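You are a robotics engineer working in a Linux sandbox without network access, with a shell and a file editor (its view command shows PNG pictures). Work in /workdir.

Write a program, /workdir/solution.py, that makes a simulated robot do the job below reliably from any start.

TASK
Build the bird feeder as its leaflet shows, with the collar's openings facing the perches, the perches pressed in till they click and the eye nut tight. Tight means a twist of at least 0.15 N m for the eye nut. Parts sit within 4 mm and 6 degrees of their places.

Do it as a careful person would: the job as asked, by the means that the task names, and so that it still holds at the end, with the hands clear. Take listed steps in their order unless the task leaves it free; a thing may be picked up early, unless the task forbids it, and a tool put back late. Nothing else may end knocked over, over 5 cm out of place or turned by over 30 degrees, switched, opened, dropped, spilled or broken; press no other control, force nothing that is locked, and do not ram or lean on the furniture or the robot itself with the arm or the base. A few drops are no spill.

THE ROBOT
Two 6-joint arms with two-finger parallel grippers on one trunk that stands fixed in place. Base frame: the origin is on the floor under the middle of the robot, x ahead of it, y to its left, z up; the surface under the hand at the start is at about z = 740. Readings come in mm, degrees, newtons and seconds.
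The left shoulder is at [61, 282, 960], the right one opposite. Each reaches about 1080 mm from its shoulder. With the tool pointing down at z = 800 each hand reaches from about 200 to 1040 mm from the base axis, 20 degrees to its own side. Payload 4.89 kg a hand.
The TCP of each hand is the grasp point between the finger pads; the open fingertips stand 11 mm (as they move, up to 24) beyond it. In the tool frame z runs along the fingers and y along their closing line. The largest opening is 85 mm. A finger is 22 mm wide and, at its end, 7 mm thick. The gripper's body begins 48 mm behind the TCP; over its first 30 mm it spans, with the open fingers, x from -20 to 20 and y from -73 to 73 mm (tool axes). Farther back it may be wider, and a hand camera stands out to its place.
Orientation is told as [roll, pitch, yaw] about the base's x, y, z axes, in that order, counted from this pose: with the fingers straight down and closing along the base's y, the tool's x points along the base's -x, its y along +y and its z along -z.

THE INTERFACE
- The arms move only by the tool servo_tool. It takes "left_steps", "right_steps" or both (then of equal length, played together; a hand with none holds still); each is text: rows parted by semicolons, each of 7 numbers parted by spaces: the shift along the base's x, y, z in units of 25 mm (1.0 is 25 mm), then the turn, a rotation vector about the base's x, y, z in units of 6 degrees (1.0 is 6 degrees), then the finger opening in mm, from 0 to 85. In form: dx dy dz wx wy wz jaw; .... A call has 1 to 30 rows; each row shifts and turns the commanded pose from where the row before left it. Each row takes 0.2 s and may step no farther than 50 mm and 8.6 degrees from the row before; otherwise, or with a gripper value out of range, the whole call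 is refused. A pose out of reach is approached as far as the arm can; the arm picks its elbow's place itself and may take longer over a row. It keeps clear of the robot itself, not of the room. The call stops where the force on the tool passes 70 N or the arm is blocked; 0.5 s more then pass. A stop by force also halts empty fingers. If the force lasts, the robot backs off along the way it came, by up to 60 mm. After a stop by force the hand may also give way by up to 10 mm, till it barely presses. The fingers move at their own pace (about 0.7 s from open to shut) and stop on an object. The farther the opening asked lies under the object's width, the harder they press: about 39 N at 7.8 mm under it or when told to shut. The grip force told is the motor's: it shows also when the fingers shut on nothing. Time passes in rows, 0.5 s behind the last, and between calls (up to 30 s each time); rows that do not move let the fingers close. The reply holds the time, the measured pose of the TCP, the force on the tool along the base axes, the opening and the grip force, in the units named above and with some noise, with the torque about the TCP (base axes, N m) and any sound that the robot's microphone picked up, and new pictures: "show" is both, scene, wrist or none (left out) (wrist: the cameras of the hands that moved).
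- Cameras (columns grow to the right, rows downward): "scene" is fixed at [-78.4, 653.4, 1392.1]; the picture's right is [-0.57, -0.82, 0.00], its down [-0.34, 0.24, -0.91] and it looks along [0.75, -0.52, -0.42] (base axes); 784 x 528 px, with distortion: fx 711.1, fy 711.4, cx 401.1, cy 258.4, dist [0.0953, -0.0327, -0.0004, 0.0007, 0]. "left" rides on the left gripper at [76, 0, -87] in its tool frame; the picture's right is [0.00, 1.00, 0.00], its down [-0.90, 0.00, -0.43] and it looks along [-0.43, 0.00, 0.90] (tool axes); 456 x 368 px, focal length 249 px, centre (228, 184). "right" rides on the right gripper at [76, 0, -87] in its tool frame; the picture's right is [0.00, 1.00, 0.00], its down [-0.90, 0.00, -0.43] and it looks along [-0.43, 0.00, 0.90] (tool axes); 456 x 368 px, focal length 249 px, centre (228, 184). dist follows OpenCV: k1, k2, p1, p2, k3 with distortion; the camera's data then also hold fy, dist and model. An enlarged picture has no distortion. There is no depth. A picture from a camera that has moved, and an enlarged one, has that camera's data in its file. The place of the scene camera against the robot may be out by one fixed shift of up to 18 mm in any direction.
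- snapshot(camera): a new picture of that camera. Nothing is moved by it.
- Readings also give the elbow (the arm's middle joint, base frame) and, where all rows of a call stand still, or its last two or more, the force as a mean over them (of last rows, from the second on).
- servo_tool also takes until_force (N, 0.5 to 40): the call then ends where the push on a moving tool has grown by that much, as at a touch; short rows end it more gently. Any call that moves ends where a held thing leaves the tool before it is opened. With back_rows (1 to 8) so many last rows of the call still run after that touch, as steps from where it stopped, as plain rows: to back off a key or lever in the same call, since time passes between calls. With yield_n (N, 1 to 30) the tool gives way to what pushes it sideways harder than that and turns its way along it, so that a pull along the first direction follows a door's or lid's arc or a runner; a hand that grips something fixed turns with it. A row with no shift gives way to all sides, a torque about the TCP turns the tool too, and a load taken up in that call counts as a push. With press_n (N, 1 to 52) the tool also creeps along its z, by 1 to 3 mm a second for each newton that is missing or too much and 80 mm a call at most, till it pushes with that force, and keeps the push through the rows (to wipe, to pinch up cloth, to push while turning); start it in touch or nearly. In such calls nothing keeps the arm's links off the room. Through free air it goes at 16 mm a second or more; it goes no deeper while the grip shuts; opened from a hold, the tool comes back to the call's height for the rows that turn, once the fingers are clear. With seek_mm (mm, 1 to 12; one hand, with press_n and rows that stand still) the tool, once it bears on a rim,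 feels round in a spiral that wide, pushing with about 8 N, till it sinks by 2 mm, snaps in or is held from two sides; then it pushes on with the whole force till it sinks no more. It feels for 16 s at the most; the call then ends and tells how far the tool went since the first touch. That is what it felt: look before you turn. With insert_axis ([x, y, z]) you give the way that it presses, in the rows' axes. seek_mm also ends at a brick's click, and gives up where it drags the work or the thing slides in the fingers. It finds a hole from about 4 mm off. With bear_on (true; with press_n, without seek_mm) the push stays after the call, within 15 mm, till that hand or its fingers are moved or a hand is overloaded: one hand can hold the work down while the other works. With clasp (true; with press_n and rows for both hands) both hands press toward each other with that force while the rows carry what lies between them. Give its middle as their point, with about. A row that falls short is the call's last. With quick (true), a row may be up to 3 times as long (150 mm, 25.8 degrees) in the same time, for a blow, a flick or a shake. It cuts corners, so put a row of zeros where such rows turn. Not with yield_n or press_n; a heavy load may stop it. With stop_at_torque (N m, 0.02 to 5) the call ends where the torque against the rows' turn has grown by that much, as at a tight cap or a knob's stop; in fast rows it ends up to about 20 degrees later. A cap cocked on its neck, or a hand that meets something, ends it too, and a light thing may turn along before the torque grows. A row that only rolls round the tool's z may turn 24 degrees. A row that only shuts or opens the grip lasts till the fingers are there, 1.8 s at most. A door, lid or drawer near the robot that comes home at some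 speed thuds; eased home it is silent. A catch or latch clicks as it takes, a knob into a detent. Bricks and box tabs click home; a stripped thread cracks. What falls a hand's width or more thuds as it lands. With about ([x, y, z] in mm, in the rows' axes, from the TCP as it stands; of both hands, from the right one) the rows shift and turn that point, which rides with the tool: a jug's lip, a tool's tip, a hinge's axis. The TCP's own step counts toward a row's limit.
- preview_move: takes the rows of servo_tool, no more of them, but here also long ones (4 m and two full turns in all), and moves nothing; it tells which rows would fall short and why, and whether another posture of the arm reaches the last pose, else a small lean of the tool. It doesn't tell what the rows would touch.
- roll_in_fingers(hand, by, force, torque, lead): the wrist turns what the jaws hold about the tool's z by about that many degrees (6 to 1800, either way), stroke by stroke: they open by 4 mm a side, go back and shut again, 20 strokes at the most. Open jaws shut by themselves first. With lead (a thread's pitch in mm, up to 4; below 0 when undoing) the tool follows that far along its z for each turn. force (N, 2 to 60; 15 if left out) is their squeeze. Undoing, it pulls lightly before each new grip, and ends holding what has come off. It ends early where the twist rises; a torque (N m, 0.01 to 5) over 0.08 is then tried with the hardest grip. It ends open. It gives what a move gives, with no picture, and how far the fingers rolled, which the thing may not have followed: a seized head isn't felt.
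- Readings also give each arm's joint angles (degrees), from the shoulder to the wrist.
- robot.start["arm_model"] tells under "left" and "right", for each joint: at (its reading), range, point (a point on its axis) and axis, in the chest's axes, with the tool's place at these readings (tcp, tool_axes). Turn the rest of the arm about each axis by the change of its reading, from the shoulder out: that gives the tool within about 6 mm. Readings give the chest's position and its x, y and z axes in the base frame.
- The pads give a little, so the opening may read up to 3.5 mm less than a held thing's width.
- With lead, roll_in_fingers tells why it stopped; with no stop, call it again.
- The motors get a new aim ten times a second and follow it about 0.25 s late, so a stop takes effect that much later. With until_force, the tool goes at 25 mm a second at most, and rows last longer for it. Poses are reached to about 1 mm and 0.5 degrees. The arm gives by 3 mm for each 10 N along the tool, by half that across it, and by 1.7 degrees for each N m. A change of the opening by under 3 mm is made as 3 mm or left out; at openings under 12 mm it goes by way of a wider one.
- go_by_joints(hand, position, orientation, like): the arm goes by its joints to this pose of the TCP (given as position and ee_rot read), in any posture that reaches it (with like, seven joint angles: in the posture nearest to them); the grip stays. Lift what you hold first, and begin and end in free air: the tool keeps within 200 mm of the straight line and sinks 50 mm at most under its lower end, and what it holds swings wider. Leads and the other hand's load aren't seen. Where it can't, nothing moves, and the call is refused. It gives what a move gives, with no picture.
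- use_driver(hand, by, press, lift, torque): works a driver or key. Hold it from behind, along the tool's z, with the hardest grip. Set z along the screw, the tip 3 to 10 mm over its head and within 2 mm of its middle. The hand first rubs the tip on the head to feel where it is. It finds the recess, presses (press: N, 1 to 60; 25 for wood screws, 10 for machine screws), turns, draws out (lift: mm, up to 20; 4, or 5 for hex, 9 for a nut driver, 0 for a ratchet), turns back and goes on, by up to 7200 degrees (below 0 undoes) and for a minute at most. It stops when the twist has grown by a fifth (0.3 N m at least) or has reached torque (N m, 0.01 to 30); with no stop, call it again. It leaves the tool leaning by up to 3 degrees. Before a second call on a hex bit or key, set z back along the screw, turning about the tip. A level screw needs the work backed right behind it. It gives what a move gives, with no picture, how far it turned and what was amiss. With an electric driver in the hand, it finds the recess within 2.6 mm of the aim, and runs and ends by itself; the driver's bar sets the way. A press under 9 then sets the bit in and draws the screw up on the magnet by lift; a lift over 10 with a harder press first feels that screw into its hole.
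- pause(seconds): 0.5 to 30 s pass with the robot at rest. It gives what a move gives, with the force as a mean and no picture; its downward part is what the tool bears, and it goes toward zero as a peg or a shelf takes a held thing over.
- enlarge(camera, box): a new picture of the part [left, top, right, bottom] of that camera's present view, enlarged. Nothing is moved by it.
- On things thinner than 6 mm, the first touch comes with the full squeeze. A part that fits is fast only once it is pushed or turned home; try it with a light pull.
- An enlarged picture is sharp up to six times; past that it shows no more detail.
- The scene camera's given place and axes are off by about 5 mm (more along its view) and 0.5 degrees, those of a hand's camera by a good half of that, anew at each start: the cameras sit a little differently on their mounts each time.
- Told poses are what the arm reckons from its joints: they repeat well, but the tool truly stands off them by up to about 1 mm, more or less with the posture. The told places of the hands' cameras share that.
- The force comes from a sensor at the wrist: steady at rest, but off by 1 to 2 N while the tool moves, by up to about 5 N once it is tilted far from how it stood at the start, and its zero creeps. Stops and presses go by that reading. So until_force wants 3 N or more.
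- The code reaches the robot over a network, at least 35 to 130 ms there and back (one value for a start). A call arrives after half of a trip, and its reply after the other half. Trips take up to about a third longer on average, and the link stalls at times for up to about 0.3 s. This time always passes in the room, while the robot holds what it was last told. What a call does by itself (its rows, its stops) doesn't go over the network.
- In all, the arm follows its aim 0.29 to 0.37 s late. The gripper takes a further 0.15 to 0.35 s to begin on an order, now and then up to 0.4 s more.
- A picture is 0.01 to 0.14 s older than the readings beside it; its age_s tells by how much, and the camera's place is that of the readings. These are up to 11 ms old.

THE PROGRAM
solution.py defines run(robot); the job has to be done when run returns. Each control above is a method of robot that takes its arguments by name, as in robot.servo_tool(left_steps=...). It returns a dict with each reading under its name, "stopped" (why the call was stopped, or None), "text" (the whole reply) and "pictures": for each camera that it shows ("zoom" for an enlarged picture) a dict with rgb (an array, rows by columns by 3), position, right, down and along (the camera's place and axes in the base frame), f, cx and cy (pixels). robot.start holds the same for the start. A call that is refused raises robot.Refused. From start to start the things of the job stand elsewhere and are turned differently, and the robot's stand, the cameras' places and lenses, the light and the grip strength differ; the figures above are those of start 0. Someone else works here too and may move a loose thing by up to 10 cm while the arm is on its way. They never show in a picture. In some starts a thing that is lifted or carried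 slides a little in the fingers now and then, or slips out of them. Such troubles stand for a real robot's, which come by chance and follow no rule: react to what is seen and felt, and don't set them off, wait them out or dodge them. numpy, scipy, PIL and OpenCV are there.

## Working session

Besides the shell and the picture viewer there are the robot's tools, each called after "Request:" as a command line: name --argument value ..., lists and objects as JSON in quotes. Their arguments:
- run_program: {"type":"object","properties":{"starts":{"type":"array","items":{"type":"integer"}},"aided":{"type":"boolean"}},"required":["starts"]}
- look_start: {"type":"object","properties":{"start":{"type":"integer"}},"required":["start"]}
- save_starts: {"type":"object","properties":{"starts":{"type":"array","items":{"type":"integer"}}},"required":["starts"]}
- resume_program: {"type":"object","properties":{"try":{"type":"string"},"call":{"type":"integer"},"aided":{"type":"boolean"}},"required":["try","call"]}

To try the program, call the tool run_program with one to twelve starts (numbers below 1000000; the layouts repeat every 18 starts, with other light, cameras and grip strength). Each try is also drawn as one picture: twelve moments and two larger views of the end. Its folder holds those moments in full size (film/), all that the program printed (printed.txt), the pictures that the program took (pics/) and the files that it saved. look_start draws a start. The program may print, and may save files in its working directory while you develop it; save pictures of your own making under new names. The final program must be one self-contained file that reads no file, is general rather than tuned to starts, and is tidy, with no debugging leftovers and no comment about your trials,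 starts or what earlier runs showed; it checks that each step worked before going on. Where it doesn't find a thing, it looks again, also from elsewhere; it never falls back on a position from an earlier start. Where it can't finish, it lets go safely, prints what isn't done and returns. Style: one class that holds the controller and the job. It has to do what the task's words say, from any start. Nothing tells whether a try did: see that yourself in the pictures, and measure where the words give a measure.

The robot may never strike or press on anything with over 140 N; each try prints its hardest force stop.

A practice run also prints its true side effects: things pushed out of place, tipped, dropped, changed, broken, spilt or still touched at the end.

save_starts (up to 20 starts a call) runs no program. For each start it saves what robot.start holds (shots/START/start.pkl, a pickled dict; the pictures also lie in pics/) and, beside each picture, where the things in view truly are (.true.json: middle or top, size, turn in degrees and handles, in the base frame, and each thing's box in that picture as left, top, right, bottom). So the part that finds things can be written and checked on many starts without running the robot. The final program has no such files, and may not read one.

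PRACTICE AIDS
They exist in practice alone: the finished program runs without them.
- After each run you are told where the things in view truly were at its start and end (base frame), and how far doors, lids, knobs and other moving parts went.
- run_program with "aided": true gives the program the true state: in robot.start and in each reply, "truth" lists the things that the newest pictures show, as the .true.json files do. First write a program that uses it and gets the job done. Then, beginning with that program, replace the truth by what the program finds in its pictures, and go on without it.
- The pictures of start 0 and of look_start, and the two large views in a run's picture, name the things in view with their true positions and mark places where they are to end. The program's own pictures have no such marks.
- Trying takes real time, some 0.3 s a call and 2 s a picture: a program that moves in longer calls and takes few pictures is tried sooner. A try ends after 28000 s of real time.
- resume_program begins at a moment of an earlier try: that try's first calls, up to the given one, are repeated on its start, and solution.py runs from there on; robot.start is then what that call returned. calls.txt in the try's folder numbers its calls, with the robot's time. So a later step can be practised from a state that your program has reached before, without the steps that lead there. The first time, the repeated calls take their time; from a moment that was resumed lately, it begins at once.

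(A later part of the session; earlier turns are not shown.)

```bash
cd /workdir; md5sum solution.py; cmp solution.py main.py && echo "clean build"; grep -h "Trouble\|Not done" runs/029*/printed.txt runs/030*/printed.txt | sort | uniq -c; echo "tries with a slip: $(grep -l slipped runs/029*/printed.txt runs/030*/printed.txt | wc -l)"; echo "nut felt tight: $(grep -l 'Fitted the nut' runs/029*/printed.txt runs/030*/printed.txt | wc -l)"; grep -c "^class " solution.py
```

```text
12e7eae05daf038ac2d3902ce24b53d4  solution.py
clean build
      1 Trouble: the collar is not where it was.
      1 Trouble: the cone is not in its place.
      3 Trouble: the cone slipped out of the fingers.
      2 Trouble: the fingers did not get hold of the cone.
      2 Trouble: the nut is not where it was.
      2 Trouble: the nut slipped out of the fingers.
      1 Trouble: the perch 2 slipped out of the fingers.
      4 Trouble: the top is not where it was.
      1 Trouble: the top slipped out of the fingers.
      2 Trouble: the tube slipped out of the fingers.
tries with a slip: 5
nut felt tight: 24
1
```

View /workdir/runs/030_start240/film/11_1010s.png

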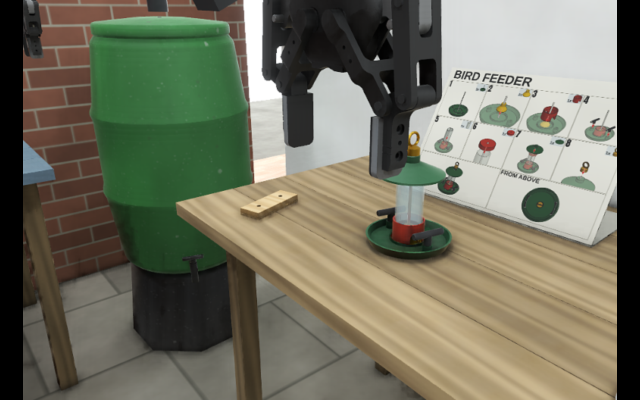

